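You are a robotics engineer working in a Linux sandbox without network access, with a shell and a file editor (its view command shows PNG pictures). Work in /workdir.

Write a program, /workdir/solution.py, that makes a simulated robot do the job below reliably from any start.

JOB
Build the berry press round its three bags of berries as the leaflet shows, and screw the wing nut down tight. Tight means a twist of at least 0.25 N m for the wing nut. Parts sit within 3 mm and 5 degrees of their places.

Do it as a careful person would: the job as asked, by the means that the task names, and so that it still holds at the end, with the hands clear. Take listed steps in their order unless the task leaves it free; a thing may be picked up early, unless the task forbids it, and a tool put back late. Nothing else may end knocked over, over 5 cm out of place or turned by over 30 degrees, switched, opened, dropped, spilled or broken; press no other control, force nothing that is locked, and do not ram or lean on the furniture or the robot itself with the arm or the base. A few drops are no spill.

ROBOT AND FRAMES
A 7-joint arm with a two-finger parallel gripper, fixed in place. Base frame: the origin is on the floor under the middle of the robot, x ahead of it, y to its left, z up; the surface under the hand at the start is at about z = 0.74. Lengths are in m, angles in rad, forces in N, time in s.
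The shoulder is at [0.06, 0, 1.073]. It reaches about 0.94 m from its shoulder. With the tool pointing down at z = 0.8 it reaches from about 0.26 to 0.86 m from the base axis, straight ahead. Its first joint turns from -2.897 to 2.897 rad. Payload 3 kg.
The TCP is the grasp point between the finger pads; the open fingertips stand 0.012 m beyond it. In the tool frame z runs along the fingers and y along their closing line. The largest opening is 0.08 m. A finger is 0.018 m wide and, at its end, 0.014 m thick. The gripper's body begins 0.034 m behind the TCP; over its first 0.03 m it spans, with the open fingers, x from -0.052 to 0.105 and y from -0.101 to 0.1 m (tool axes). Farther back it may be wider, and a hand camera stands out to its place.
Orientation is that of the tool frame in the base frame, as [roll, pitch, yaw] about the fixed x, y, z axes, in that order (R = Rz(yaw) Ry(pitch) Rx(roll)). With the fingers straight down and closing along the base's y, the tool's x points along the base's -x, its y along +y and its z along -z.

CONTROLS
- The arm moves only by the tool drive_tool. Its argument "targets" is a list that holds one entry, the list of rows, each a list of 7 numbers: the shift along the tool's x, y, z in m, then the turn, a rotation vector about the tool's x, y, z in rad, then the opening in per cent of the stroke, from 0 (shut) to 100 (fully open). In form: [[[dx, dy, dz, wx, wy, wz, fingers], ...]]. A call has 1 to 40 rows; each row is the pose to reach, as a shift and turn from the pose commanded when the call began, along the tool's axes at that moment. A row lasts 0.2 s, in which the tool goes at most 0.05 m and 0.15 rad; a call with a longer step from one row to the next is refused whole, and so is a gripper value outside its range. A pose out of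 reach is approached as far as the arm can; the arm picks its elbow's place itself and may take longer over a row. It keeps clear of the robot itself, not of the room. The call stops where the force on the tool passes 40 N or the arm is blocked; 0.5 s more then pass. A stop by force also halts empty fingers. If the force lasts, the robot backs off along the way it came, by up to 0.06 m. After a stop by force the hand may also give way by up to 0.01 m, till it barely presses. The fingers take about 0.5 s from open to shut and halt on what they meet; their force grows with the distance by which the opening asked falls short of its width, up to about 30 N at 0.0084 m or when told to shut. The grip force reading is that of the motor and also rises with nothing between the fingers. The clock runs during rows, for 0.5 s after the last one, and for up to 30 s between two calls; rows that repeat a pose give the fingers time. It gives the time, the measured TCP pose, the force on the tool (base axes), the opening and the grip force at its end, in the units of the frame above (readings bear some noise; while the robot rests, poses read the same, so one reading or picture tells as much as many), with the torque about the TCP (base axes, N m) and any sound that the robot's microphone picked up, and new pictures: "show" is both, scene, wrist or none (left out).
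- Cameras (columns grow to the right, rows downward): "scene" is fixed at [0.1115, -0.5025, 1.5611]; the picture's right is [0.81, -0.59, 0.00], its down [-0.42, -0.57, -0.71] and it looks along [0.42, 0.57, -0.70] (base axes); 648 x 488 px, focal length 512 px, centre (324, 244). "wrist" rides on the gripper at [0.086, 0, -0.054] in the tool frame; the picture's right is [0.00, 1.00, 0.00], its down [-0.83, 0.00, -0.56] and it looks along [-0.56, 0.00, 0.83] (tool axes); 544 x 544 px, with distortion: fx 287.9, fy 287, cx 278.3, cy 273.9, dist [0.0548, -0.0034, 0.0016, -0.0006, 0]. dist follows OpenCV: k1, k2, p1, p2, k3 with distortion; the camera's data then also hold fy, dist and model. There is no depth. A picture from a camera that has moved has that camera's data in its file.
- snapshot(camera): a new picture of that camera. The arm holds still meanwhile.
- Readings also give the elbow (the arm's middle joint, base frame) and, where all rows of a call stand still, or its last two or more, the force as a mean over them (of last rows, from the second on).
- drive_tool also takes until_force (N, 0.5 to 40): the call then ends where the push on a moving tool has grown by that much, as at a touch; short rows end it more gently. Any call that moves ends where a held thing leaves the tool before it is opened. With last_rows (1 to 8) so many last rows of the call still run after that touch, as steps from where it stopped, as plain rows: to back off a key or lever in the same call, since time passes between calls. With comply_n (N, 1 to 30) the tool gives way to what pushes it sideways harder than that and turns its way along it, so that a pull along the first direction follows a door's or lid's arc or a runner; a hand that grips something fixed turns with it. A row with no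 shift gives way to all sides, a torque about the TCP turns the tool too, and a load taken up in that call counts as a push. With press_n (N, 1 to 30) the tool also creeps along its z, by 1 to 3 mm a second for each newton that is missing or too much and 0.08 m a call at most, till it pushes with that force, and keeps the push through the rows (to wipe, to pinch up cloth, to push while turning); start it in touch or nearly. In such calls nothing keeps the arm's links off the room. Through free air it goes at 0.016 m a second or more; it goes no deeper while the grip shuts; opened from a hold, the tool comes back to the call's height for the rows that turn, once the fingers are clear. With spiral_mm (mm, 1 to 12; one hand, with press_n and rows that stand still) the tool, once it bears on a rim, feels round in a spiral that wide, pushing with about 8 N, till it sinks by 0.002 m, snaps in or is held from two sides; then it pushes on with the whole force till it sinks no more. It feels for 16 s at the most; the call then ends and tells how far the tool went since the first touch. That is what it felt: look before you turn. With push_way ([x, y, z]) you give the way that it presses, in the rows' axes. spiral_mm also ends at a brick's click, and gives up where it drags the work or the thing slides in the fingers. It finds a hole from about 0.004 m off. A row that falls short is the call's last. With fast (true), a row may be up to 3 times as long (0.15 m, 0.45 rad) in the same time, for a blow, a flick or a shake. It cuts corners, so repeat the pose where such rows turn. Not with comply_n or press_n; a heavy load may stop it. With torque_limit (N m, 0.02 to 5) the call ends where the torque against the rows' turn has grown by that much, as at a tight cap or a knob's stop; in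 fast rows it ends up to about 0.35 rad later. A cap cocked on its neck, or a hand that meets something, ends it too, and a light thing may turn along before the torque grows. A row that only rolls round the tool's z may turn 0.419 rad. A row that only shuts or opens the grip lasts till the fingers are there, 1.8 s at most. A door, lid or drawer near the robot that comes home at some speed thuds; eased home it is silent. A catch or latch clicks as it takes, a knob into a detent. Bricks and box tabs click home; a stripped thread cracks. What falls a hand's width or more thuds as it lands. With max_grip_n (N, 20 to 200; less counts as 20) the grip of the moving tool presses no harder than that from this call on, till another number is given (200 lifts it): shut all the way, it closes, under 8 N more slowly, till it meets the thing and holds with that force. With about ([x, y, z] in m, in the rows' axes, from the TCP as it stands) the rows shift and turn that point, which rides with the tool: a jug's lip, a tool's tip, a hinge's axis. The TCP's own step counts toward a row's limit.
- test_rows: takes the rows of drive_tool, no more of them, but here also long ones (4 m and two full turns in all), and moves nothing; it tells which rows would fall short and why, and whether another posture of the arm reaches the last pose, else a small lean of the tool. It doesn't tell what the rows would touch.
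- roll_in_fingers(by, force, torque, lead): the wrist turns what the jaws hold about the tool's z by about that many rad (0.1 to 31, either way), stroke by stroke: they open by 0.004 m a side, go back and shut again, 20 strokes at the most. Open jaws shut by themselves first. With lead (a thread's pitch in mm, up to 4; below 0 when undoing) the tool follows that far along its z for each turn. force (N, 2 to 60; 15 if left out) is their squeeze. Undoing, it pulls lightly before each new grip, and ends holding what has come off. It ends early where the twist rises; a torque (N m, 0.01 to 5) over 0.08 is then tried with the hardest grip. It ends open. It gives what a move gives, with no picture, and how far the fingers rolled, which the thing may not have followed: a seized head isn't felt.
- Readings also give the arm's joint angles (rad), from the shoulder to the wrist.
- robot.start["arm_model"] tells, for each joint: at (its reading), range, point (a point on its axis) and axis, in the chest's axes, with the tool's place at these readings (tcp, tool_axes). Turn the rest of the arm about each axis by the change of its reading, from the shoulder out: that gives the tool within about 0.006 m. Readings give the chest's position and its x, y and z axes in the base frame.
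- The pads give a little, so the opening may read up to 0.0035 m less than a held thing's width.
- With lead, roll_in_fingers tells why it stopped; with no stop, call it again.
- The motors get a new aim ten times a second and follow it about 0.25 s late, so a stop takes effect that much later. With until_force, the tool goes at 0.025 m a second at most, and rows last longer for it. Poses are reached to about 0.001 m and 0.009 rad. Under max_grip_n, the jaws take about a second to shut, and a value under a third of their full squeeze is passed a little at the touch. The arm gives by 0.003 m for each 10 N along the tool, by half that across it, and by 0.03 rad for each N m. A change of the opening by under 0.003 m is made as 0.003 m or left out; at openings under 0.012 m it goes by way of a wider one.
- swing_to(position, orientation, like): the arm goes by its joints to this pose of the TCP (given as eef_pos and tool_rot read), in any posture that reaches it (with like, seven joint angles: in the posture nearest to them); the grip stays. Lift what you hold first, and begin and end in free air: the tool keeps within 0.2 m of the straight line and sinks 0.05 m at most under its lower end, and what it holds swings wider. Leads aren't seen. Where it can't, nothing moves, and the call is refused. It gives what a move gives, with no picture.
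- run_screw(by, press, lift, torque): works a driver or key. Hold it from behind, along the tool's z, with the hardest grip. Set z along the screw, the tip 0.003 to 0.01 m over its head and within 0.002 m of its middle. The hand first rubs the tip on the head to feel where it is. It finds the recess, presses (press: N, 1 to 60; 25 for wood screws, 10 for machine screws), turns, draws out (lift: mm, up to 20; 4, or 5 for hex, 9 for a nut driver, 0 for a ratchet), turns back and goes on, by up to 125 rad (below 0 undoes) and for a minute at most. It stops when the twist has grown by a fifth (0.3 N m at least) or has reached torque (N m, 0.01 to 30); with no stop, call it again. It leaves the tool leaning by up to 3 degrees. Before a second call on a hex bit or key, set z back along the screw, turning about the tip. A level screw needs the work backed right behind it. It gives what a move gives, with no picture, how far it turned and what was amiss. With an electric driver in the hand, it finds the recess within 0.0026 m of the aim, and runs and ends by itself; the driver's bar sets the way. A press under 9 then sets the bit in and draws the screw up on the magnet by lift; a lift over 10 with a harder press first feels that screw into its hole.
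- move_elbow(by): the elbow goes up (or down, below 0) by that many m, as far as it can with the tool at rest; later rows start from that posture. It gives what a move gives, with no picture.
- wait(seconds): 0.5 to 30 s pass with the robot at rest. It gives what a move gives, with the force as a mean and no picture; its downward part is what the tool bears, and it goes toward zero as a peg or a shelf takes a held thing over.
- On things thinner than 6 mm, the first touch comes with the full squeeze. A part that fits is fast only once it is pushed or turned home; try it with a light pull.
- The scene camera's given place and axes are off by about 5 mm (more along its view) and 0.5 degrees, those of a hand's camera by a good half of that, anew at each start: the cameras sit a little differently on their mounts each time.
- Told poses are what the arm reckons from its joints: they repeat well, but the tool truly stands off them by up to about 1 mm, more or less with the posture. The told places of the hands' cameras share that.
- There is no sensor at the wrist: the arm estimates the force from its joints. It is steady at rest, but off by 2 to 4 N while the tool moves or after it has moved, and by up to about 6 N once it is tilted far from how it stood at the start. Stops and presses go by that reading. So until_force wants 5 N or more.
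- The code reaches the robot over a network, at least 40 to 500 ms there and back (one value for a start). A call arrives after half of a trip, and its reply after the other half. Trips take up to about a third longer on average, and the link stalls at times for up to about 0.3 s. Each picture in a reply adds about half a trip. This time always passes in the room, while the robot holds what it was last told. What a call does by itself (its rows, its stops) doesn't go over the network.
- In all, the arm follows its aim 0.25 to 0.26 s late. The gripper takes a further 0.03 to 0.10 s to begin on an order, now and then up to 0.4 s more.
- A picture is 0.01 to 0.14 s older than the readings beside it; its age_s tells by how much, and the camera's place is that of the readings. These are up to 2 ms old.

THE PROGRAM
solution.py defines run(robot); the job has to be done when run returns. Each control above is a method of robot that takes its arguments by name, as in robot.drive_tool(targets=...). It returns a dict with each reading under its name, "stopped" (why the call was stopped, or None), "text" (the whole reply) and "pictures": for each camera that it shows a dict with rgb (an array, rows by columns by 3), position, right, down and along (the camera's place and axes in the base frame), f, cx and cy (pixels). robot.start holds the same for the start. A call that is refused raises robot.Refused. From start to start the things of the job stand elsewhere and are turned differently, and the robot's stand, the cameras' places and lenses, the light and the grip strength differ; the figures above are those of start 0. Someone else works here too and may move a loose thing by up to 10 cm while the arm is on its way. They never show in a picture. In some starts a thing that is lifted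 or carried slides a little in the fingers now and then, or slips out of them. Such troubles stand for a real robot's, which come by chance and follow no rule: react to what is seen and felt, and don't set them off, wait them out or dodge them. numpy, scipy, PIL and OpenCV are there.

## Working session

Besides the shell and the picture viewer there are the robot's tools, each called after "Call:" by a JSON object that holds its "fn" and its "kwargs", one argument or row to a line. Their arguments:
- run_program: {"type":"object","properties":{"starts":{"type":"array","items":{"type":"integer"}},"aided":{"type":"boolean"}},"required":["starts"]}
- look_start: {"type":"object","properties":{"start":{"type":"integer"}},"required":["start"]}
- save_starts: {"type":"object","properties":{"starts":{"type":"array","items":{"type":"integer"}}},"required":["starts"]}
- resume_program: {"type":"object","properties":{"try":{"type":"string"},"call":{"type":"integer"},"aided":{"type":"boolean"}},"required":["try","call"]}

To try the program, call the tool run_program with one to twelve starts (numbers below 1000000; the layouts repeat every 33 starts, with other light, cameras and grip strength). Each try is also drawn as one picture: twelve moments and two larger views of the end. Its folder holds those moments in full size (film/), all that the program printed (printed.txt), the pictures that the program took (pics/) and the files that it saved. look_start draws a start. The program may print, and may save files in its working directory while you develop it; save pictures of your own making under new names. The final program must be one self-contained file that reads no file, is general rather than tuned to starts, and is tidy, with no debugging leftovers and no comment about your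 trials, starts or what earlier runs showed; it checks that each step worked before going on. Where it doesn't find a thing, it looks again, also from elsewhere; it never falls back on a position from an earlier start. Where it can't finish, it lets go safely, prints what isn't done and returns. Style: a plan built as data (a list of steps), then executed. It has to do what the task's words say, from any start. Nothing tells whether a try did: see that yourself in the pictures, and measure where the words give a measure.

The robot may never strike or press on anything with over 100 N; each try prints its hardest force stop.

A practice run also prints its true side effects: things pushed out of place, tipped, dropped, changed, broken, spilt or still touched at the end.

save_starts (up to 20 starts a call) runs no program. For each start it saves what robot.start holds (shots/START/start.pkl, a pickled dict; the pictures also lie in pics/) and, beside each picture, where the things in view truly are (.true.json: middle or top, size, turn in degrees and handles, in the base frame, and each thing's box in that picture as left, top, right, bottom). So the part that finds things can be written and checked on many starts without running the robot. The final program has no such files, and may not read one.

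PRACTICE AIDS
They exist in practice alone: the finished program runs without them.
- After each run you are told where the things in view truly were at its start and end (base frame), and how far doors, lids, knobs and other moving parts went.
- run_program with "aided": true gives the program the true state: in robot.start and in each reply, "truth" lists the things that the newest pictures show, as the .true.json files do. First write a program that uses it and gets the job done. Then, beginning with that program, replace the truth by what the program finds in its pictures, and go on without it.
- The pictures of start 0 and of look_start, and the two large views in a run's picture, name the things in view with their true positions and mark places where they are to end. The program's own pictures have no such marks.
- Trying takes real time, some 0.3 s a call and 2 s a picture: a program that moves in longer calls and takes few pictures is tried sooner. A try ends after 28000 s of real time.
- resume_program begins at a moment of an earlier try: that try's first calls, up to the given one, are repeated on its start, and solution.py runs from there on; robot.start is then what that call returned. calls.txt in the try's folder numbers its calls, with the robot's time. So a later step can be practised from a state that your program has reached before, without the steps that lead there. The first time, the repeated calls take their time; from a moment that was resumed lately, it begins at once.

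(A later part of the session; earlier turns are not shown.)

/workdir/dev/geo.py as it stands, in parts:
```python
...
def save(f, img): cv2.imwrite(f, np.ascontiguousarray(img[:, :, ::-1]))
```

```bash
cd /workdir && cat dev/p1_geo.py dev/p2_shapes.py
```

```text
"""Builds the berry press round its three bags and screws the wing nut down.

Everything is found with the wrist camera by matching edge models of the parts.
Poses are 4 x 4 matrices in the base frame; a part's origin is the middle of its underside.
"""
import itertools
import math
from dataclasses import dataclass

import cv2
import numpy as np
from scipy.spatial.transform import Rotation

MM = 0.001
DEG = math.pi / 180
UP = np.array([0.0, 0.0, 1.0])
TABLE = 0.74


# ---------------------------------------------------------------- poses

def spin(vector):
    return Rotation.from_rotvec(vector).as_matrix()


def frame(place=(0, 0, 0), axes=np.eye(3)):
    pose = np.eye(4)
    pose[:3, :3], pose[:3, 3] = axes, place
    return pose


def upright(x=0.0, y=0.0, z=0.0, yaw=0.0):
    return frame((x, y, z), spin(UP * yaw))


def step_of(six):
    """Poses for shifts and rotation vectors, one or many."""
    six = np.asarray(six, float)
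    pose = np.tile(np.eye(4), six.shape[:-1] + (1, 1))
    pose[..., :3, :3], pose[..., :3, 3] = spin(six[..., 3:]), six[..., :3]
    return pose


def inverse(pose):
    return frame(-pose[:3, :3].T @ pose[:3, 3], pose[:3, :3].T)


def carry(pose, points):
    return points @ np.swapaxes(pose[..., :3, :3], -1, -2) + (pose[:, None, :3, 3] if pose.ndim == 3 else pose[:3, 3])


def shifted(pose, by):
    return frame(pose[:3, 3] + by, pose[:3, :3])


def at_height(pose, z):
    return shifted(pose, UP * (z - pose[2, 3]))


def yaw_of(pose):
    return math.atan2(pose[1, 0], pose[0, 0])


def heading(angle):
    return np.array([math.cos(angle), math.sin(angle), 0.0])


def wrapped(angle, period=2 * math.pi):
    return (angle + period / 2) % period - period / 2


def apart(one, other):
    return float(np.linalg.norm(one[:2, 3] - other[:2, 3]))


def tilt_of(pose):
    return math.acos(min(1.0, pose[2, 2]))


def turned_like(pose, other, period):
    """The pose, turned about its axis as near to the other as its symmetry allows."""
    turn = yaw_of(inverse(pose) @ other)
    return pose @ upright(yaw=turn - (wrapped(turn, period) if period else 0.0))


def hand_at(place, yaw=0.0, lean=0.0):
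    """Fingers down, the camera on the side opposite to yaw, the hand leaning towards yaw."""
    return frame(place, spin(UP * yaw) @ spin([0, lean + math.pi, 0]))


def grid(*axes):
    return np.stack(np.meshgrid(*axes, indexing="ij"), -1).reshape(-1, len(axes))


def span(half, step):
    return np.arange(-round(half / step), round(half / step) + 1) * step


# ---------------------------------------------------------------- solids and their edges (sizes in mm)

def line(start, end, spacing=2.5):
    """Points along an edge, each with the edge's direction."""
    start, end = np.array(start, float), np.array(end, float)
    length = np.linalg.norm(end - start)
    count = max(2, round(length / spacing))
    points = start + ((np.arange(count) + 1.0) / (count + 1))[:, None] * (end - start)
    return np.hstack([points * MM, np.tile((end - start) / length, (count, 1))])


def circle(radius, z, count=None):
    angle = np.linspace(0, 2 * math.pi, count or max(20, round(2.2 * radius)), endpoint=False)
    cos, sin = np.cos(angle), np.sin(angle)
    return np.column_stack([radius * MM * cos, radius * MM * sin, z * MM + 0 * cos, -sin, cos, 0 * cos])


def outline(corners, z, spacing=2.5):
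    return np.vstack([line((*a, z), (*b, z), spacing) for a, b in zip(corners, corners[1:] + corners[:1])])


def turned(edges, angles):
    return np.vstack([np.hstack([edges[:, :3] @ spin(UP * a).T, edges[:, 3:] @ spin(UP * a).T]) for a in angles])


class Box:
    def __init__(self, x, y, z):
        self.sides = np.array([x, y, z], float)
        self.low, self.high = self.sides.T * MM

    def face(self, level=1):
        (x0, x1), (y0, y1), z = self.sides
        return outline([(x0, y0), (x1, y0), (x1, y1), (x0, y1)], z[level])

    def edges(self):
        x, y, z = self.sides
        posts = [line((a, b, z[0]), (a, b, z[1]), 4) for a in x for b in y]
        return np.vstack([self.face(0), self.face(1), *posts])

    def distance(self, points):
        out = np.maximum(self.low - points, points - self.high)
        return np.linalg.norm(np.maximum(out, 0), axis=-1) + np.minimum(out.max(-1), 0)

    def hides(self, eye, points, skin):
        way = points - eye + 1e-12
        a, b = (self.low + skin - eye) / way, (self.high - skin - eye) / way
        return np.maximum(np.minimum(a, b).max(1), 0) < np.minimum(np.maximum(a, b).min(1), 1)


class Tube:
    def __init__(self, inner, outer, z):
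        self.inner, self.outer, self.low, self.high = inner * MM, outer * MM, z[0] * MM, z[1] * MM

    def edges(self):
        return np.vstack([circle(self.outer / MM, z / MM) for z in (self.low, self.high)])

    def distance(self, points):
        radius = np.hypot(points[..., 0], points[..., 1])
        out = np.stack([np.maximum(radius - self.outer, self.inner - radius if self.inner else -1),
                        np.maximum(self.low - points[..., 2], points[..., 2] - self.high)], -1)
        return np.linalg.norm(np.maximum(out, 0), axis=-1) + np.minimum(out.max(-1), 0)

    def hides(self, eye, points, skin):
        way = points - eye + 1e-12
        a, b = (self.low + skin - eye[2]) / way[:, 2], (self.high - skin - eye[2]) / way[:, 2]
        first, last = np.maximum(np.minimum(a, b), 0), np.minimum(np.maximum(a, b), 1)
        nearest = np.clip(-(way[:, :2] @ eye[:2]) / (way[:, :2] ** 2).sum(1), first, last)
        radii = [np.linalg.norm(eye[:2] + t[:, None] * way[:, :2], axis=1) for t in (first, last, nearest)]
        return (first < last) & (radii[2] < self.outer - skin) & (np.maximum(*radii[:2]) > self.inner + skin)

    def flanks(self, eye):
        """The two straight edges of the outline as seen from the eye."""
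        reach = math.hypot(*eye[:2])
        if reach < 1.05 * self.outer:
            return np.zeros((0, 6))
        side = math.acos(self.outer / reach)
        post = line((self.outer / MM, 0, self.low / MM), (self.outer / MM, 0, self.high / MM))
        return turned(post, math.atan2(eye[1], eye[0]) + np.array([side, -side]))


class Shape:
    """A part: its solids, the level outline by which it is searched, its other edges and its paint.

    period is the turn about its axis after which it looks the same, 0 for a round part.
    """

    def __init__(self, name, solids, top, more=(), period=0.0, barrel=None, paint=None, spots=None):
        self.name, self.solids, self.period, self.barrel, self.paint = name, solids, period, barrel, paint
        self.top = np.vstack(top)
        self.angular = bool(np.abs(np.sum(self.top[:, :2] * self.top[:, 3:5], axis=1)).max() > MM)
        self.edges = np.vstack([self.top, *more])
        self.hull = np.vstack([solid.edges()[:, :3] for solid in solids])
        self.spots = None if spots is None else spots[:, :3]

    def edges_from(self, eye):
        return self.edges if self.barrel is None else np.vstack([self.edges, self.barrel.flanks(eye)])


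def clearance(points, things):
    near = [(shape, pose) for shape, pose in things if np.linalg.norm(points[0, :2] - pose[:2, 3]) < 0.36]
    return min([solid.distance(carry(inverse(pose), points)).min() for shape, pose in near for solid in shape.solids], default=1.0)


def overlap(one, other, depth=MM):
    return min(clearance(carry(a[1], a[0].hull), [b]) for a, b in ((one, other), (other, one))) < -depth


SOCKETS = np.arange(10) * 36 * DEG
RIBS = np.arange(3) * 120 * DEG
SOCKET_EDGES = np.vstack([line((r, -w, 51), (r, w, 51), 5) for r, w in ((60.45, 11.5), (64.15, 11.5), (75.2, 15), (79.55, 15))]
                         + [line((65, w, 51), (75, w, 51)) for w in (-17.45, 17.45)])
PAN_MARKS = np.vstack([turned(line((12, w, 44.5), (58, w, 44.5)), RIBS) for w in (-1.5, 1.5)]
                      + [line((106, w, 36), (125, w, 35), 1) for w in (-6.1, 6.1)])
PAN = Shape("pan", [Tube(99.6, 103.75, (36, 56)), Tube(0, 103.75, (28, 36)), Tube(0, 6, (36, 191))],
            [circle(103.75, 56), circle(99.6, 56, 110)], [circle(4.2, 194), turned(SOCKET_EDGES, SOCKETS), PAN_MARKS[::2]],
            period=36 * DEG, paint="red", spots=np.vstack([circle(101.7, 56, 30), circle(89, 36, 60)]))

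TRAY_RIM = [Box((-169, 169), sorted((s * 138, s * 142.5)), (0, 13.4)) for s in (-1, 1)]
TRAY_RIM += [Box(sorted((s * 164.5, s * 169)), (-142.5, 142.5), (0, 13.4)) for s in (-1, 1)]
TRAY = Shape("tray", TRAY_RIM,
             [line((s * 169.2, -125, 13.4), (s * 169.2, 125, 13.4), 4) for s in (-1, 1)]
             + [line((-150, s * 142.5, 13.4), (150, s * 142.5, 13.4), 4) for s in (-1, 1)],
             period=180 * DEG, paint="slate", spots=outline([(-158, -132), (158, -132), (158, 132), (-158, 132)], 4, 20))

BAG = Shape("bag", [Tube(0, 20, (0, 76)), Tube(0, 22, (7.5, 60))], [circle(5.55, 78.4, 28), circle(2.5, 78.4, 16)],
            [circle(20, 76, 30), circle(22, 7.5, 40)], barrel=Tube(0, 23, (12, 66)),
            paint="purple", spots=np.vstack([circle(10, 77, 12), circle(15, 76.5, 20)]))

POSTS = [(x, y) for x in (-17, 17) for y in (-5, 5)]
STAVE = Shape("stave", [Box((-17, 17), (-5, 5), (0, 113.5)), Box((-15.5, 15.5), (-3.5, 3.5), (0, 115))],
              [outline([(-17, -5), (17, -5), (17, 5), (-17, 5)], 113.5, 2)],
              [outline([(-15.5, -3.5), (15.5, -3.5), (15.5, 3.5), (-15.5, 3.5)], 115, 3), *(line((*at, 20), (*at, 113), 4) for at in POSTS)],
              period=180 * DEG, paint="wood",
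              spots=np.vstack([line((-15, 0, 115), (15, 0, 115))]
                              + [line((x, y, 25), (x, y, 110), 10) for x, y in ((17, 0), (-17, 0), (0, 5), (0, -5))]))

FOOTED_STAVE = Shape("stave", STAVE.solids, [STAVE.edges], [line((x, -4, 2.5), (x, 4, 2.5), 0.5) for x in (-17, 17)])


def fallen_stave(half, height):
    box = Box((-57, 57), (-half, half), (0, height))
    return Shape("fallen stave", [box], [box.face()], [box.face(0)], period=180 * DEG, paint="wood",
                 spots=grid(span(50, 10), (-0.6 * half, 0, 0.6 * half), [height]) * MM)


FLAT_STAVE, EDGE_STAVE = fallen_stave(17, 10), fallen_stave(5, 34)

SLOT_WALLS = [Box((-17, 17), y, (0, 21)) for y in ((-10.7, -6.3), (6.3, 10.7))]
SLOT = Shape("slot", SLOT_WALLS, [wall.face() for wall in SLOT_WALLS])

HOOP = Shape("hoop", [Tube(66.7, 81.1, (17.5, 21)), Tube(78, 81.1, (0, 21))], [circle(66.7, 21), circle(81.1, 21)],
             [circle(83, 0, 60)])

BATTENS = [Box((-40, 40), y, (14, 27)) for y in ((-23, -11), (11, 23))]
BOARD = Shape("board", [Tube(6.6, 61.5, (0, 14)), *BATTENS], [circle(61.5, 14), circle(6.6, 14)],
              [circle(61.5, 0, 50), *(batten.face() for batten in BATTENS)],
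              period=180 * DEG, paint="wood", spots=circle(53, 14, 40))

BLOCK = Shape("block", [Tube(6.6, 26, (0, 30))], [circle(26, 30), circle(7.7, 30)], [circle(26, 0, 40)],
              barrel=Tube(0, 26, (0, 30)), paint="wood", spots=circle(17, 30))

WASHER = Shape("washer", [Tube(6.6, 20, (0, 6))], [circle(20, 6), circle(7.2, 6)], [circle(20, 0, 30)],
               paint="brass", spots=circle(14, 6))

WING_EDGES = np.vstack([line((18, y, 26.5), (36, y, 32.5), 1.5) for y in (-3.7, 3.7)] + [line((41, -3.7, 31), (41, 3.7, 31))])
NUT = Shape("nut", [Tube(6, 16, (0, 26)), Box((16, 41), (-3.7, 3.7), (12, 26)), Box((-41, -16), (-3.7, 3.7), (12, 26))],
            [circle(16, 26), circle(6.6, 26)], [circle(16, 0, 30), turned(WING_EDGES, (0, math.pi))],
            period=180 * DEG, barrel=Tube(0, 16, (0, 26)), paint="iron",
            spots=np.vstack([circle(12, 26), turned(line((20, 0, 27), (36, 0, 32.5)), (0, math.pi))]))
```

```bash
cd /workdir && cat dev/p3_view.py dev/p4_find.py dev/p5_arm.py
```

```text
# ---------------------------------------------------------------- pictures

PAINTS = {  # by the logarithms of red over green and blue over green
    "red": lambda r, b: (r + b > 0.15) & (b < 0.08),
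    "purple": lambda r, b: (r > 0.15) & (b > -0.1),
    "wood": lambda r, b: (r - b > 0.17) & (b < -0.03) & (b > -0.85),
    "brass": lambda r, b: (r < 0.5) & (b < -0.06),
    "iron": lambda r, b: (abs(r) < 0.25) & (abs(b) < 0.2),
    "slate": lambda r, b: r - b < 0.1,
}


def sample(image, uv):
    uv = np.clip(uv, -9, 9999).astype(np.float32)
    flat = uv.reshape(-1, 2)
    flat = np.vstack([flat, np.zeros((512 - len(flat) % 512, 2), np.float32)]).reshape(-1, 512, 2)
    out = cv2.remap(image, flat, None, cv2.INTER_LINEAR).reshape(flat.shape[0] * 512, -1)[:uv.size // 2]
    return out.reshape(uv.shape[:-1] + image.shape[2:])


def edge_field(tone, blur):
    """Per pixel, the doubled angle of the colour gradient, scaled to at most 1 by its strength."""
    tone = cv2.GaussianBlur(tone, (0, 0), blur)
    gx, gy = (cv2.Sobel(tone, cv2.CV_32F, *order, scale=blur / 8) for order in ((1, 0), (0, 1)))
    xx, yy, xy = (gx * gx).sum(2), (gy * gy).sum(2), (gx * gy).sum(2)
    return np.dstack([xx - yy, 2 * xy]) / (xx + yy + 0.035 ** 2)[..., None]


def doubled(way):
    """What edge_field shows across an edge that runs this way."""
    x, y = way[..., 0], way[..., 1]
    return np.stack([y * y - x * x, -2 * x * y], -1) / (x * x + y * y + 1e-18)[..., None]


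class View:
    """One wrist picture, with the pose of the hand that took it."""

    def __init__(self, picture, hand, mount, gap):
        self.rgb, self.hand, self.mount = picture["rgb"], hand, mount
        self.focal = np.array([picture["f"], picture.get("fy", picture["f"])], float)
        self.centre = np.array([picture["cx"], picture["cy"]], float)
        self.dist = picture.get("dist", [0.0] * 5)
        self.tone = np.log(self.rgb.astype(np.float32) + 20)
        self.free = np.zeros(self.rgb.shape[:2], np.float32)
        self.free[4:-4, 4:-4] = 1
        half = gap / 2 / MM
        pad = grid((-9.5, 9.5), (half, half + 14.5), (-6, 12.5))
        link = np.vstack([grid((-10, 10), (half + 1, half + 15), (-3,)), grid((-11, 11), (half + 7, half + 29), (-28, -38))])
        body = grid((-10, 19), (-90, 0, 90), (-34, -45))
        for part, side in itertools.product((pad, link, body), (1, -1)):
            corners = self.project(carry(hand, part * [MM, side * MM, MM]))
            cv2.fillConvexPoly(self.free, cv2.convexHull(np.clip(corners, -2000, 2000).astype(np.int32)), 0)
        self.sharp, self.soft = (edge_field(self.tone, blur) * self.free[..., None] for blur in (0.9, 2.2))

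    @property
    def eye(self):
        return (self.hand @ self.mount)[:3, 3]

    def project(self, points, mount=None):
        camera = self.hand @ (self.mount if mount is None else mount)
        local = (points - camera[:3, 3]) @ camera[:3, :3]
        depth = np.maximum(local[..., 2], 1e-3)
        x, y = np.clip(local[..., 0] / depth, -2, 2), np.clip(local[..., 1] / depth, -2, 2)
        k1, k2, p1, p2, k3 = self.dist
        r = x * x + y * y
        gain = 1 + r * (k1 + r * (k2 + r * k3))
        return np.stack([x * gain + 2 * p1 * x * y + p2 * (r + 2 * x * x),
                         y * gain + 2 * p2 * x * y + p1 * (r + 2 * y * y)], -1) * self.focal + self.centre

    def shows(self, points, things):
        """Which points are in the picture and not behind the hand or one of the things."""
        seen = sample(self.free, self.project(points)) > 0.9
        for shape, pose in things:
            back = inverse(pose)
            eye, local = carry(back, self.eye), carry(back, points)
            for solid in shape.solids:
                seen &= ~solid.hides(eye, local, 0.3 * MM)
        return seen

    def edges(self, shape, pose, others):
        edges = shape.edges_from(carry(inverse(pose), self.eye))
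        return edges[self.shows(carry(pose, edges[:, :3]), [(shape, pose), *others])]

    def painted(self, shape, pose, others):
        """Whether the picture has the shape's colour where the shape would be."""
        if shape.paint is None:
            return True
        spots = carry(pose, shape.spots + 0.2 * MM * UP)
        spots = spots[self.shows(spots, [(shape, pose), *others])]
        if not len(spots):
            return False
        red, green, blue = sample(self.tone, self.project(spots)).T
        glare = np.minimum(red, blue) > math.log(245)
        return np.mean(PAINTS[shape.paint](red - green, blue - green) | glare) >= 0.4

    def trace(self, edges, poses):
        uv = self.project(carry(poses, edges[:, :3]))
        return uv, self.project(carry(poses, edges[:, :3] + 1e-4 * edges[:, 3:])) - uv

    def scores(self, edges, poses, field):
        uv, way = self.trace(edges, poses)
        return (sample(field, uv) * doubled(way)).sum(-1).sum(-1) / max(len(edges), 1)

    def snap(self, edges, pose, reach):
        """Moves each edge point across its edge to the nearest strong step in colour."""
        uv, way = self.trace(edges, pose)
        way /= np.linalg.norm(way, axis=1)[:, None] + 1e-12
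        normal = way[:, ::-1] * [1, -1]
        offsets = span(reach + 1.5, 0.5)
        across = uv[:, None] + offsets[None, :, None] * normal[:, None]
        profile = sum(sample(self.tone, across + k * way[:, None]) for k in (-1.2, 0, 1.2)) / 3
        slope = np.linalg.norm(profile[:, 4:] + profile[:, 3:-1] - profile[:, 1:-3] - profile[:, :-4], axis=2) / 3
        offsets = offsets[3:-3]
        before, here, after = slope[:, :-2], slope[:, 1:-1], slope[:, 2:]
        merit = np.where((here > before) & (here >= after), np.sqrt(here) * np.exp(-0.5 * (offsets / reach) ** 2), 0)
        pick = np.arange(len(uv)), merit.argmax(1)
        bend = np.minimum(before[pick] - 2 * here[pick] + after[pick], -1e-9)
        offset = offsets[pick[1]] + 0.25 * np.clip((before[pick] - after[pick]) / bend, -2, 2)
        weight = np.clip((here[pick] - 0.02) / 0.06, 0, 1) * (merit[pick] > 0)
        return uv + offset[:, None] * normal, normal, weight


def descend(misfit, weight, start, sigma, slack):
    """Robust least squares with a prior: the parameters are near 0, by sigma."""
    values = start.copy()
    for _ in range(3):
        error = misfit(values)
        slopes = np.column_stack([(misfit(values + 1e-5 * unit) - error) / 1e-5 for unit in np.eye(len(values))])
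        for _ in range(4):
            trust = weight / (1 + (error / slack) ** 2)
            change = -np.linalg.solve(slopes.T @ (slopes * trust[:, None]) + np.diag(sigma ** -2.0),
                                      slopes.T @ (error * trust) + values * sigma ** -2.0)
            values, error = values + change, error + slopes @ change
        if np.abs(change).max() < 1e-3:
            break
    return values


def refine(views, shape, pose, others, sigma, pivot=None, start=None, reaches=(3.0, 2.0, 1.5)):
    """Fits the shape to the pictures; it may move by about sigma along and round the pivot's axes."""
    pivot = frame(pose[:3, 3]) if pivot is None else pivot
    local = inverse(pivot) @ pose
    values = np.zeros(6) if start is None else start
    for reach in reaches:
        now = pivot @ step_of(values) @ local
        seen = [(view, view.edges(shape, now, others)) for view in views]
        if min(len(edges) for _, edges in seen) < 12:
            return pose, 0.0
        found, normal, weight = map(np.concatenate, zip(*(view.snap(edges, now, reach) for view, edges in seen)))

        def misfit(six):
            moved = pivot @ step_of(six) @ local
            return ((np.vstack([view.project(carry(moved, edges[:, :3])) for view, edges in seen]) - found) * normal).sum(1)

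        values = descend(misfit, weight, values, np.array(sigma), reach / 3)
    pose = pivot @ step_of(values) @ local
    return pose, float(np.mean([view.scores(edges, pose, view.sharp) for view, edges in seen]))


# ---------------------------------------------------------------- finding parts

RESTING = (0.01, 0.01, 1e-5, 1e-5, 1e-5, 0.1)
ROUGHLY_RESTING = (0.01, 0.01, 0.004, 0.004, 0.004, 0.1)
ANYHOW = (0.01, 0.01, 0.01, 0.1, 0.1, 0.1)
SHIFTS = grid(span(7 * MM, MM), span(7 * MM, MM), span(8 * MM, 2 * MM), [0], [0], span(1.5 * DEG, 1.5 * DEG))


def sweep(view, shape, z, around, half, count):
    """The likeliest poses of the shape standing at height z, from its top outline alone."""
    level = z + shape.top[0, 2]
    size = float(np.abs(shape.top[:, :2]).max()) * 1.1
    pitch = max(0.7 * MM, (view.eye[2] - level) / view.focal[0], (half + size) / 260, size / 60)
    axis = span(half + size, pitch)
    places = np.dstack([*np.meshgrid(axis + around[0], axis + around[1]), np.full((len(axis), len(axis)), level)])
    uv = view.project(places)
    field = edge_field(sample(view.tone, uv), 1.0) * (sample(view.free, uv) > 0.99)[..., None]
    yaws = np.arange(0, shape.period, min(1.8 * pitch / size, 7.5 * DEG)) if shape.angular else [0.0]
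    reach = round(1.45 * size / pitch)
    maps = []
    for yaw in yaws:
        top = turned(shape.top, [yaw])
        kernel = np.zeros((2 * reach + 1, 2 * reach + 1, 2), np.float32)
        cells = np.round(top[:, :2] / pitch).astype(int) + reach
        np.add.at(kernel, (cells[:, 1], cells[:, 0]), doubled(top[:, 3:5]) / len(top))
        maps.append(sum(cv2.filter2D(field[..., k], -1, kernel[..., k], borderType=cv2.BORDER_CONSTANT) for k in (0, 1)))
    best, which = np.max(maps, 0), np.argmax(maps, 0)
    peaks = (best == cv2.dilate(best, np.ones((7, 7)))) & (best > 0.12) & (np.abs(places[..., :2] - around[:2]).max(-1) < half)
    cells = np.argwhere(peaks)[np.argsort(-best[peaks])][:count]
    return [upright(*places[i, j, :2], z, yaws[which[i, j]]) for i, j in cells]


def spout_scores(view, pan, others):
    """How well the ribs and the spout fit for each of the turns that leave the sockets alike."""
    poses = [pan @ upright(yaw=angle) for angle in SOCKETS]
    return np.array([view.scores(PAN_MARKS[view.shows(carry(pose, PAN_MARKS[:, :3]), [(PAN, pose), *others])], pose, view.sharp)
                     for pose in poses])


def sightings(view, shape, z, around, half, others, count=6, sigma=RESTING):
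    """Scores and poses of what looks like the shape standing at height z, the best first."""
    likely = [pose for pose in sweep(view, shape, z, around, half, 12 * count)
              if clearance(carry(pose, shape.hull[::4]), others) > -6 * MM and view.painted(shape, pose, others)]
    if shape.angular:
        likely.sort(key=lambda pose: -view.scores(view.edges(shape, pose, []), pose, view.soft + view.sharp))
    found = []
    for pose in likely[:count]:
        if shape.period and not shape.angular:
            poses = pose @ step_of(np.outer(np.arange(0, shape.period, 1.5 * DEG), [0, 0, 0, 0, 0, 1]))
            pose = poses[np.argmax(view.scores(shape.edges, poses, view.sharp + view.soft))]
        pose, score = refine([view], shape, pose, others, sigma)
        if shape is PAN:
            pose, score = track(view, shape, pose, others, SHIFTS, sigma)
            pose, score = refine([view], shape, pose @ upright(yaw=SOCKETS[np.argmax(spout_scores(view, pose, others))]), others, sigma)
        if view.painted(shape, pose, others):
            in_sight = view.shows(carry(pose, shape.top[:, :3]), others).mean()
            found.append((score * min(1.0, in_sight / 0.6), pose))
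    return sorted(found, key=lambda sighting: -sighting[0])


def track(view, shape, pose, others, offsets, sigma, pivot=None):
    """Fits a shape that is near the given pose, beginning from the best of a set of offsets."""
    pivot = frame(pose[:3, 3]) if pivot is None else pivot
    edges = view.edges(shape, pose, others)
    if len(edges) < 12:
        return pose, 0.0
    edges = edges[::max(1, len(edges) // 110)]
    scores = view.scores(edges, pivot @ step_of(offsets) @ inverse(pivot) @ pose, view.soft + view.sharp)
    cost = 0.02 * np.linalg.norm(offsets / np.array(sigma), axis=1)
    fits = [refine([view], shape, pose, others, sigma, pivot, start) for start in (np.zeros(6), offsets[np.argmax(scores - cost)])]
    return fits[1] if fits[1][1] > fits[0][1] + 0.03 else fits[0]


def calibrate(views, poses, mount):
    """The camera's true seat on the hand and the pan's pose, from views of the pan with a fit each."""
    guess = at_height(upright(*np.mean([pose[:3, 3] for pose in poses], 0), yaw_of(poses[-1])), TABLE)
    sigma = np.array([2 * MM] * 3 + [0.003] * 3 + [0.02, 0.02, 1e-6, 0.1])
    values = np.zeros(10)
    for reach in (2.0, 2.0, 1.5, 1.5):
        edges = [view.edges(PAN, pose, []) for view, pose in zip(views, poses)]
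        snapped = [view.snap(seen, pose, reach) for view, seen, pose in zip(views, edges, poses)]

        def misfit(x):
            seat, pan = mount @ step_of(x[:6]), guess @ upright(*x[6:])
            return np.concatenate([((view.project(carry(pan, seen[:, :3]), seat) - found) * normal).sum(1)
                                   for view, seen, (found, normal, _) in zip(views, edges, snapped)])

        for slack in (4.0, reach / 3):
            values = descend(misfit, np.concatenate([weight for *_, weight in snapped]) / 4, values, sigma, slack)
        poses = [guess @ upright(*values[6:])] * len(views)
        for view in views:
            view.mount = mount @ step_of(values[:6])
    return views[0].mount, poses[0]


def triangulate(views, shape, pose, others):
    """Fits a shape, as sighted in the last view, to all views: at any height and a little tilted."""
    middle = carry(pose, shape.top[:, :3].mean(0))
    ray = (views[-1].eye - middle) / np.linalg.norm(views[-1].eye - middle)
    poses = np.array([shifted(pose, ray * nearer) for nearer in span(24 * MM, MM)])
    scores = sum(view.scores(view.edges(shape, pose, others), poses, view.soft + view.sharp) for view in views)
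    pose = poses[np.argmax(scores)]
    pivot = frame(carry(pose, shape.top[:, :3].mean(0)))
    return refine(views, shape, pose, others, ANYHOW, pivot, reaches=(4.0, 3.0, 2.0, 1.5))[::-1]


def anneal(views, shape, pose, others):
    """Fits a shape that may lie at any slant, by drawing poses ever closer to the best ones so far."""
    draw, spread = np.random.default_rng(0), np.array([10 * MM, 8 * MM, 12 * MM, 0.25, 0.25, 0.08])
    local = frame(-shape.top[:, :3].mean(0))
    pivot, best = pose @ inverse(local), np.zeros((1, 6))
    fields = [edge_field(view.tone, 5.0) * view.free[..., None] + view.soft for view in views]
    for share in (1.0, 0.6, 0.4, 0.3, 0.2, 0.14, 0.1, 0.06, 0.04):
        offsets = best[draw.integers(len(best), size=2000)] + share * spread * draw.normal(size=(2000, 6))
        edges = [view.edges(shape, pivot @ step_of(best[0]) @ local, others)[::2] for view in views]
        scores = sum(view.scores(seen, pivot @ step_of(offsets) @ local, field if share > 0.15 else view.soft)
                     for view, seen, field in zip(views, edges, fields) if len(seen))
        best = offsets[np.argsort(-scores)[:40]]
    pivot = pivot @ step_of(best[0])
    return refine(views, shape, pivot @ local, others, ANYHOW, pivot)[::-1]


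def lies_there(views, shape, pose, others):
    """Whether a stave can lie in this pose, and has its colour and both its ends in the pictures."""
    if tilt_of(pose) > 50 * DEG or carry(pose, shape.hull)[:, 2].min() < TABLE - 3 * MM:
        return False
    ends = [shape.top[shape.top[:, 0] * side > 56 * MM] for side in (1, -1)]
    return (not any(overlap((shape, pose), other, 3 * MM) for other in others)
            and sum(view.painted(shape, pose, others) for view in views) >= 2
            and all(max(view.scores(end, pose, view.sharp + view.soft) for view in views) > 0.3 for end in ends))


def swung_to_foot(view, pose):
    """Swings a held stave about the pads until its near face ends at the first step in colour down that face."""
    side = math.copysign(17 * MM, carry(inverse(pose), view.eye)[0])
    swings = span(4 * DEG, 0.1 * DEG)
    poses = view.hand @ step_of(np.outer(swings, [0, 0, 0, 0, 1, 0])) @ inverse(view.hand) @ pose
    uv = view.project(carry(poses, grid([side], span(3 * MM, MM), [2.5 * MM])))
    if uv[0, 0, 1] < uv[-1, 0, 1]:
        poses, uv = poses[::-1], uv[::-1]
    steps = np.linalg.norm(sample(view.tone, uv + [0, 1.5]) - sample(view.tone, uv - [0, 1.5]), axis=2).mean(1)
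    first = np.argmax(steps > 0.12)
    return poses[first + np.argmax(steps[first:first + 12])] if first else pose


# ---------------------------------------------------------------- the arm

FULLY_OPEN = 0.08
SHOULDER = np.array([0.06, 0.0, 1.073])
LONGEST_STRETCH = 0.708
EASY_STRETCH = 0.69
TWIST_RANGE = (-104 * DEG, 186 * DEG)
HAND_BODY = np.vstack([grid(span(18, 9), span(100, 6.25), (-34,)), grid((-18, 18), span(100, 10), (-45, -57, -70)),
                       grid((-52, -40, -28), (-16, -8, 0, 8, 16), (-45, -63, -82)), grid((75, 90, 105), (-13, 0, 13), (-52,)),
                       *(grid((x,), (-8, 0, 8), (z,)) for x, z in ((30, -86), (40, -83), (50, -79), (60, -75), (70, -71)))]) * MM
WRIST = np.vstack([circle(58, -z, 16)[:, :3] for z in range(100, 301, 25)])


class Trouble(Exception):
    """Something did not go as planned; the step may be tried again."""


def hand_points(opening):
    half = opening / 2 / MM
    finger = np.vstack([grid((-9, 0, 9), (half, half + 7, half + 14), (12, 3, -6)),
                        grid((-10, 0, 10), (half + 6, half + 13, half + 20), (-18,)), grid((-11, 11), (half + 26,), (-28,))])
    return np.vstack([finger * MM, finger * [MM, -MM, MM], HAND_BODY])


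def bearing(hand):
    return math.atan2(hand[1, 3] - SHOULDER[1], hand[0, 3] - SHOULDER[0])


def tilt_and_yaw(hand):
    """Splits the hand's orientation; the yaw is unwrapped into the range of the last joint."""
    back = -hand[:3, 2]
    axis = np.cross(UP, back)
    tilt = axis / (np.linalg.norm(axis) + 1e-12) * math.atan2(np.linalg.norm(axis), back[2])
    yaw = yaw_of(spin(-tilt) @ hand[:3, :3] @ spin([0, math.pi, 0]))
    middle = bearing(hand) + sum(TWIST_RANGE) / 2
    return tilt, middle + wrapped(yaw - middle)


def twist(hand):
    """The turn of the hand against its bearing from the shoulder."""
    return tilt_and_yaw(hand)[1] - bearing(hand)


def stretch(hand):
    """How far the wrist's centre is from the shoulder."""
    along = hand[:3, 2]
    way = SHOULDER - (hand[:3, 3] - 0.207 * along)
    return math.hypot(np.linalg.norm(way - (way @ along) * along) - 0.088, way @ along)


def reachable(hand):
    return stretch(hand) < LONGEST_STRETCH and TWIST_RANGE[0] < twist(hand) < TWIST_RANGE[1]


def between(start, end, share):
    (tilt0, yaw0), (tilt1, yaw1) = tilt_and_yaw(start), tilt_and_yaw(end)
    level = hand_at(start[:3, 3] + share * (end[:3, 3] - start[:3, 3]), yaw0 + share * (yaw1 - yaw0))
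    return frame(level[:3, 3], spin(tilt0 + share * (tilt1 - tilt0)) @ level[:3, :3])


def angle_between(one, other):
    return float(Rotation.from_matrix(one[:3, :3].T @ other[:3, :3]).magnitude())


class Arm:
    def __init__(self, robot):
        self.robot, self.reading = robot, robot.start
        self.aim = self.pose
        self.opening = FULLY_OPEN
        picture = robot.start["pictures"]["wrist"]
        axes = Rotation.from_matrix(np.column_stack([picture[key] for key in ("right", "down", "along")])).as_matrix()
        self.mount = inverse(self.pose) @ frame(picture["position"], axes)

    @property
    def pose(self):
        return frame(self.reading["eef_pos"], Rotation.from_euler("xyz", self.reading["tool_rot"]).as_matrix())

    @property
    def gap(self):
        return self.reading["finger_gap"]

    def drive(self, poses, **options):
        """Sends poses as rows; tells why the arm stopped short, or None."""
        for first in range(0, len(poses), 40):
            batch = poses[first:first + 40]
            steps = [inverse(self.aim) @ pose for pose in batch]
            rows = [[*map(float, step[:3, 3]), *map(float, Rotation.from_matrix(step[:3, :3]).as_rotvec()),
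                     100 * self.opening / FULLY_OPEN] for step in steps]
            try:
                self.reading = self.robot.drive_tool(targets=[rows], **options)
            except self.robot.Refused as refusal:
                raise Trouble(f"a move was refused: {refusal}") from None
            if self.reading["stopped"]:
                self.aim = self.pose
                return self.reading["stopped"]
            self.aim = at_height(batch[-1], self.pose[2, 3]) if "press_n" in options else batch[-1]
        return None

    def settle(self):
        """In free air the hand is where it was told to be: corrects the reckoning of that aim."""
        strayed = np.linalg.norm(self.pose[:3, 3] - self.aim[:3, 3]) > 2 * MM or angle_between(self.pose, self.aim) > 0.025
        self.aim = between(self.aim, self.pose, 1.0 if strayed else 0.25)

    def move(self, *targets, step=0.045, rest=1, **options):
        """Goes along straight lines through the targets."""
        poses, start = [], self.aim
        for target in targets:
            (tilt0, yaw0), (tilt1, yaw1) = tilt_and_yaw(start), tilt_and_yaw(target)
            count = math.ceil(max(np.linalg.norm(target[:3, 3] - start[:3, 3]) / step,
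                                  (np.linalg.norm(tilt1 - tilt0) + abs(yaw1 - yaw0)) / 0.14, 1))
            poses += [between(start, target, (k + 1) / count) for k in range(count)] + [target] * rest
            start = target
        return self.drive(poses, **options)

    def shift(self, by, **options):
        return self.move(shifted(self.aim, by), **options)

    def feel(self, by, force=9.0):
        """Shifts slowly and stops at a touch."""
        start = self.aim
        if self.shift(by, step=2.5 * MM, rest=0, until_force=force):
            self.aim = shifted(start, by * ((self.pose[:3, 3] - start[:3, 3]) @ by) / (by @ by))

    def roll(self, angle, step=0.3, **options):
        count = max(1, math.ceil(abs(angle) / step))
        return self.drive([self.aim @ upright(yaw=angle * (k + 1) / count) for k in range(count)], **options)

    def jaws(self, opening):
        self.opening = min(opening, FULLY_OPEN)
        self.drive([self.aim] * 2)

    def centre(self, point, target):
        """Brings a point that rides with the hand over the target; a small hop frees the joints from sticking."""
        for _ in range(3):
            error = (target - carry(self.pose, point)) * [1, 1, 0]
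            if np.linalg.norm(error) < 0.5 * MM:
                return
            self.move(shifted(self.aim, error + 4 * MM * UP), shifted(self.aim, error), rest=1)

    def contorted(self):
        """Whether the upper arm has rolled so far that the elbow would swing out sideways."""
        return abs(self.reading["joint angles"][2]) > 0.9

    def unwind(self, hand):
        """Swings to the pose with the elbow up."""
        try:
            self.reading = self.robot.swing_to(position=hand[:3, 3].tolist(),
                                               orientation=Rotation.from_matrix(hand[:3, :3]).as_euler("xyz").tolist(),
                                               like=[bearing(hand), 0.2, 0.0, 1.8, 0.0, 1.1, -twist(hand)])
        except self.robot.Refused:
            return
        self.aim = self.pose

    def look(self):
        return View(self.robot.snapshot(camera="wrist")["pictures"]["wrist"], self.pose, self.mount, self.gap)
```

```bash
cd /workdir && python -c "
from PIL import Image
ns=['003','005','017','019','036','038']
ims=[Image.open(f'runs/032_start107/pics/{n}_wrist.png') for n in ns]
W=544
s=Image.new('RGB',(W*3,W*2))
for i,im in enumerate(ims): s.paste(im,((i%3)*W,(i//3)*W))
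s.save('tmp/o.png')
"; head -45 runs/032_start107/calls.txt | cut -c1-200
```

```text
1 5.8 s drive_tool
2 6.3 s snapshot
3 10.2 s drive_tool
4 10.7 s snapshot
5 14.6 s drive_tool
6 15.1 s snapshot
7 34.2 s drive_tool
8 34.7 s snapshot
9 40.2 s drive_tool
10 40.7 s snapshot
11 46.4 s drive_tool
12 46.9 s snapshot
13 50.5 s drive_tool
14 51.0 s snapshot
15 56.4 s drive_tool
16 56.9 s snapshot
17 67.0 s drive_tool
18 67.4 s snapshot
19 70.1 s drive_tool
20 70.6 s snapshot
21 73.5 s drive_tool
22 76.7 s drive_tool
23 78.4 s drive_tool
24 80.0 s drive_tool
25 89.2 s drive_tool
26 89.7 s snapshot
27 92.9 s drive_tool
28 93.6 s snapshot
29 97.5 s drive_tool
30 99.0 s drive_tool
31 101.6 s drive_tool
32 102.1 s snapshot
33 107.1 s drive_tool
34 107.7 s snapshot
35 110.4 s drive_tool
36 110.9 s snapshot
37 119.8 s drive_tool
38 120.3 s snapshot
39 124.3 s drive_tool
40 124.8 s snapshot
41 128.7 s drive_tool
42 129.2 s snapshot
43 146.6 s drive_tool
44 147.1 s snapshot
45 150.6 s drive_tool
```

View /workdir/tmp/o.png

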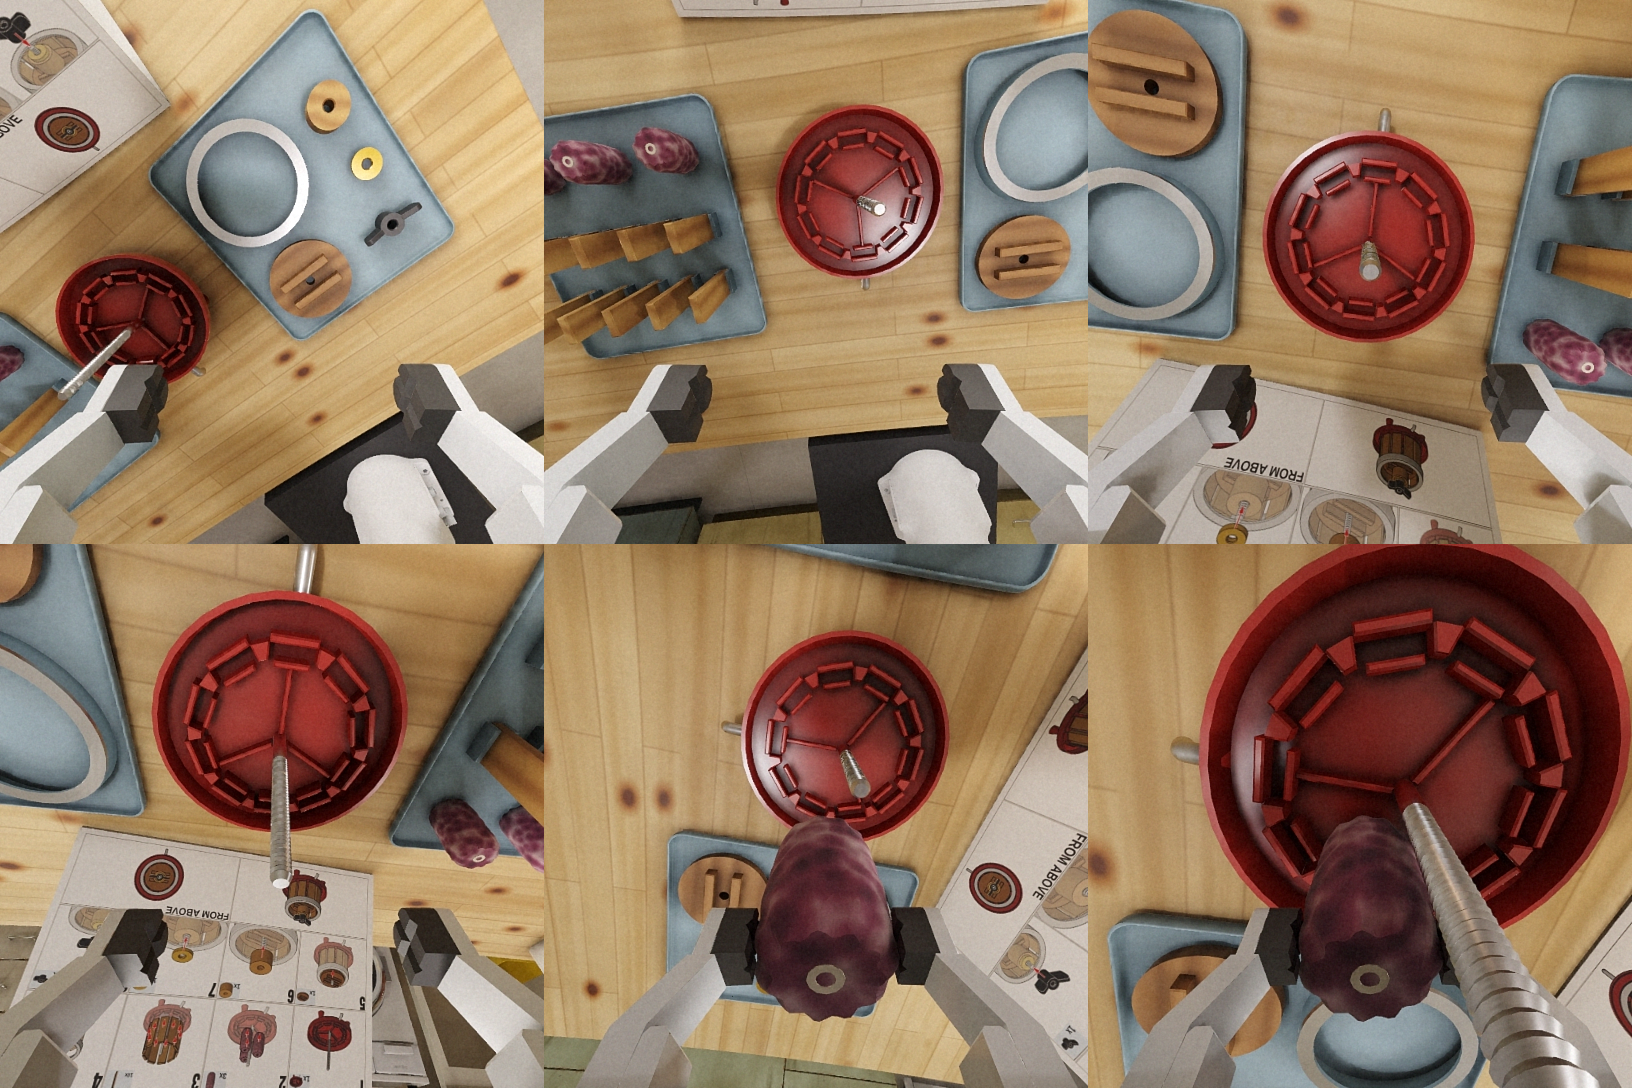

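```bash
cd /workdir && sed -n 270,312p dev/p6_job.py; cat dev/dbg.py; cat tmp/base.py
```

```text
            return []
        place = at_height(self.dropped_at, TABLE)[:3, 3]
        views = [self.look_from(self.viewpoint(place, 0.34, turn, 0.0)) for turn in (170 * DEG, 80 * DEG, -10 * DEG)]
        return self.lying_in(views, place)

    def lying_in(self, views, place):
        fixed = self.press() + [(TRAY, pose) for pose in self.trays] + [(SLOT, pose) for pose in self.slots]
        guesses = [(score, Thing(part, pose)) for part in FALLEN for level in part.levels for view in views
                   for score, pose in sightings(view, part.shape, TABLE + level, place, 0.2, fixed, 4)]
        tried, fits = [], []
        for _, thing in sorted(guesses, key=lambda guess: -guess[0]):
            if len(tried) < 14 and not any(alike(thing, other) for other in tried):
                tried.append(thing)
                score, pose = anneal(views, thing.part.shape, thing.pose, fixed)
                if score > 0.61 and lies_there(views, thing.part.shape, pose, fixed):
                    fits.append((score, Thing(thing.part, pose)))
        fallen = []
        for _, thing in sorted(fits, key=lambda fit: -fit[0]):
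            if not (any(alike(thing, t) for t in self.mirages + fallen)
                    or any(overlap((thing.part.shape, thing.pose), (t.part.shape, t.pose), 3 * MM) for t in fallen)):
                fallen.append(thing)
        return fallen

    def likelihood(self, thing):
        """Parts mostly stand on a tray, and staves in line with it."""
        tray = self.tray_under(thing.pose)
        if tray is None:
            return -0.2
        return 0.2 * (thing.part is STAVES and abs(wrapped(yaw_of(thing.pose) - yaw_of(tray), math.pi)) < 5 * DEG)

    def calibrate(self):
        """Measures the camera's seat on the hand, and the pan, from five sides of the pan."""
        views, poses = [], []
        for turn, offset, height, lean in CALIBRATION_POSES * 2:
            yaw = bearing(self.pan) + turn
            view = self.look_from(hand_at(self.pan[:3, 3] + offset * heading(yaw) + height * UP, yaw, lean))
            found = sightings(view, PAN, TABLE, self.pan[:3, 3], 0.15, [], 3, ROUGHLY_RESTING)
            if not found or found[0][0] < 0.5:
                self.pan = None
                self.survey()
                continue
            self.pan = at_height(upright(*found[0][1][:3, 3], yaw_of(found[0][1])), TABLE)
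            views, poses = views[-4:] + [view], poses[-4:] + [found[0][1]]


# ======== development only
import pickle as _pk, traceback as _tb, time as _tm
_RESUME=None
_STOP=None
_ALL=[]; _LOG=[]; _N=[0]; _JOB=[None]
def _xy(p): return '(%.1f %.1f %.1f y%.1f t%.1f)'%(*(p[:3,3]*1000),yaw_of(p)/DEG,math.acos(min(1,abs(p[2,2])))/DEG)
def _log(*a):
    j=_JOB[0]; _LOG.append('[%d %.0fs] '%(_N[0],j.arm.reading['clock'] if j else 0)+' '.join(str(x) for x in a))
class _Rob:
    def __init__(s,r): s.r=r; s.start=r.start; s.Refused=r.Refused
    def __getattr__(s,k):
        f=getattr(s.r,k)
        def g(**kw):
            o=f(**kw); _N[0]+=1
            snd=[l for l in o['text'].split('\n') if 'sound' in l or 'hear' in l]
            if o['stopped'] or snd or k not in('drive_tool','snapshot'): _log('  stop',{a:b for a,b in kw.items() if a!='targets'},o.get('eef_pos'),'F',o.get('wrist_force'),'T',o.get('wrist_torque'),'gap',o.get('finger_gap'),(o['stopped'] or '')[:220].replace('the force on the tool changed by as much as was asked','touch'),snd or '')
            s.truth=o.get('truth')
            if k!='snapshot':
                a=_JOB[0].arm.aim if _JOB[0] else None; r=kw.get('targets',[[[0]*7]])[0]
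                _ALL.append('%d %.1f %s n%d last%s %s -> %s rpy%s F%s T%s gap %.4f J%s %s'%(_N[0],o['clock'],k,len(r),np.round(np.array(r[-1])*[1000,1000,1000,1/DEG,1/DEG,1/DEG,1],1).tolist(),{a:b for a,b in kw.items() if a!='targets'},np.round(np.array(o['eef_pos'])*1000,1).tolist(),np.round([wrapped(o['tool_rot'][0]-math.pi)/DEG,o['tool_rot'][1]/DEG,wrapped(o['tool_rot'][2]-math.pi)/DEG],1).tolist(),o['wrist_force'],o['wrist_torque'],o['finger_gap'],np.round(o['joint angles'],2).tolist(),(o['stopped'] or '')[:60]+(' SHORT' if 'out of reach' in o['text'] else '')))
            return o
        return g
_V=[]
def _nm(p): return p.shape.name+(str(FALLEN.index(p)) if p in FALLEN else '')
_look=Arm.look
def _look2(s):
    v=_look(s); j=_JOB[0]; v.n=_N[0]
    T=lambda L:[(_nm(t.part),t.pose.copy()) for t in L]
    _V.append(dict(n=_N[0],hand=v.hand,mount=v.mount,gap=s.gap,pan=j.pan,table=TABLE,trays=list(j.trays),more=dict(slots=list(j.slots),dropped_at=j.dropped_at),loose=T(j.loose),built=T(j.built),held=T([j.held] if j.held else []),truth=s.robot.truth))
    return v
Arm.look=_look2
_track=track
def track(view,shape,pose,others,offsets,sigma,pivot=None):
    p,s=_track(view,shape,pose,others,offsets,sigma,pivot)
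    pv=frame(pose[:3,3]) if pivot is None else pivot; d=inverse(pv)@p@inverse(pose)@pv
    _log('  track',shape.name,'held' if pivot is not None else '','%.2f'%s,'n',len(view.edges(shape,p,others)),np.round(d[:3,3]*1000,1),np.round(Rotation.from_matrix(d[:3,:3]).as_rotvec()/DEG,1))
    return p,s
def _wrap(name,after):
    f=getattr(Job,name)
    def g(s,*a,**k):
        r=f(s,*a,**k); after(s,r,*a); return r
    setattr(Job,name,g)
_wrap('take_stock',lambda s,r,*a:_log('stock',r,'pan',_xy(s.pan),'trays',[_xy(t) for t in s.trays],[_nm(t.part)+'(%.0f %.0f %.0f)'%tuple(t.pose[:3,3]*1000) for t in s.loose]))
_tri=triangulate
def triangulate(views,shape,pose,others):
    s,p=_tri(views,shape,pose,others); _log('  tri',shape.name,'%.2f'%s,_xy(p)); return s,p
_wrap('close_look',lambda s,r,t,h:_log('  close',r,t.part.shape.name,_xy(t.pose),'hand',_xy(s.arm.pose)))
_ann=anneal
def anneal(views,shape,pose,others):
    s,p=_ann(views,shape,pose,others); _log('  anneal','%.2f'%s,_xy(pose),'->',_xy(p)); return s,p
_wrap('stand_up',lambda s,r:_log('stood',_xy(s.loose[-1].pose)))
_wrap('slide_tray',lambda s,r,t,d:_log('slide',_xy(t),d))
_wrap('find_tray',lambda s,r,t:_log('tray',_xy(r)))
_wrap('find_pan',lambda s,r:_log('!find_pan',_xy(s.pan)))
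_wrap('tap_home',lambda s,r,t:_log('tap',r,_xy(t)))
_wrap('holds_twist',lambda s,r:_log('twist',r,s.arm.reading['wrist_torque']))
_wrap('insert',lambda s,r,*a:_log('  in',_xy(inverse(s.pan@r)@s.arm.pose@s.held.pose),'F',s.arm.reading['wrist_force']))
_wrap('watch_held',lambda s,r,v:_log('  held',_xy(s.held.pose)))
_co=carry_out
_print=print
_EV=[]
def print(*a): _log('!!',*a); _EV.append(_LOG[-1][:170])
def carry_out(job,name,action,args):
    _JOB[0]=job; _log('STEP',name); r=_co(job,name,action,args)
    if action is Job.calibrate: _log('mount',np.round(job.arm.mount[:3,3]*1000,1),'pan',_xy(job.pan))
    return r
_run=run
def run(robot):
    t=_tm.process_time()
    try:
        rob=_Rob(robot)
        if _RESUME:
            st,step,call=_pk.loads(_RESUME); _N[0]=call
            rob.start={**rob.wait(seconds=0.5),'pictures':rob.snapshot(camera='wrist')['pictures']}
            while not PLAN[0][0].startswith(step): PLAN.pop(0)
            init=Job.__init__
            def init2(j,r):
                init(j,r); P={_nm(p):p for p in PARTS+FALLEN}; T=lambda L:[Thing(P[n],p) for n,p in L]
                j.arm.mount,j.pan,_,j.trays,j.loose,j.built=st['mount'],st['pan'],st['table'],st['trays'],T(st['loose']),T(st['built'])
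                j.held=(T(st['held'])+[None])[0]; j.arm.opening=0.0 if j.held else j.arm.gap
                for k,v in st.get('more',{}).items(): setattr(j,k,v)
            Job.__init__=init2
        while _STOP and any(p[0].startswith(_STOP) for p in PLAN): PLAN.pop()
        _run(rob)
    except Exception: _EV.append(_tb.format_exc()[-700:]); _log(_tb.format_exc())
    open('all.txt','w').write('\n'.join(_ALL)+'\n'); open('log.txt','w').write('\n'.join(_LOG)+'\n'); _pk.dump(_V,open('views.pkl','wb'))
    _print('\n'.join(_EV[-6:])); _print('cpu %.0f'%(_tm.process_time()-t))
exec(open('/workdir/tmp/ov.py').read().split("if __name__")[0])
def xy(p): return '(%.1f %.1f %.1f y%.1f t%.1f)'%(*(p[:3,3]*1000),yaw_of(p)/DEG,math.acos(min(1,abs(p[2,2])))/DEG)
def states(run): return pickle.load(open(glob.glob('/workdir/runs/%s*'%run)[0]+'/views.pkl','rb'))
```

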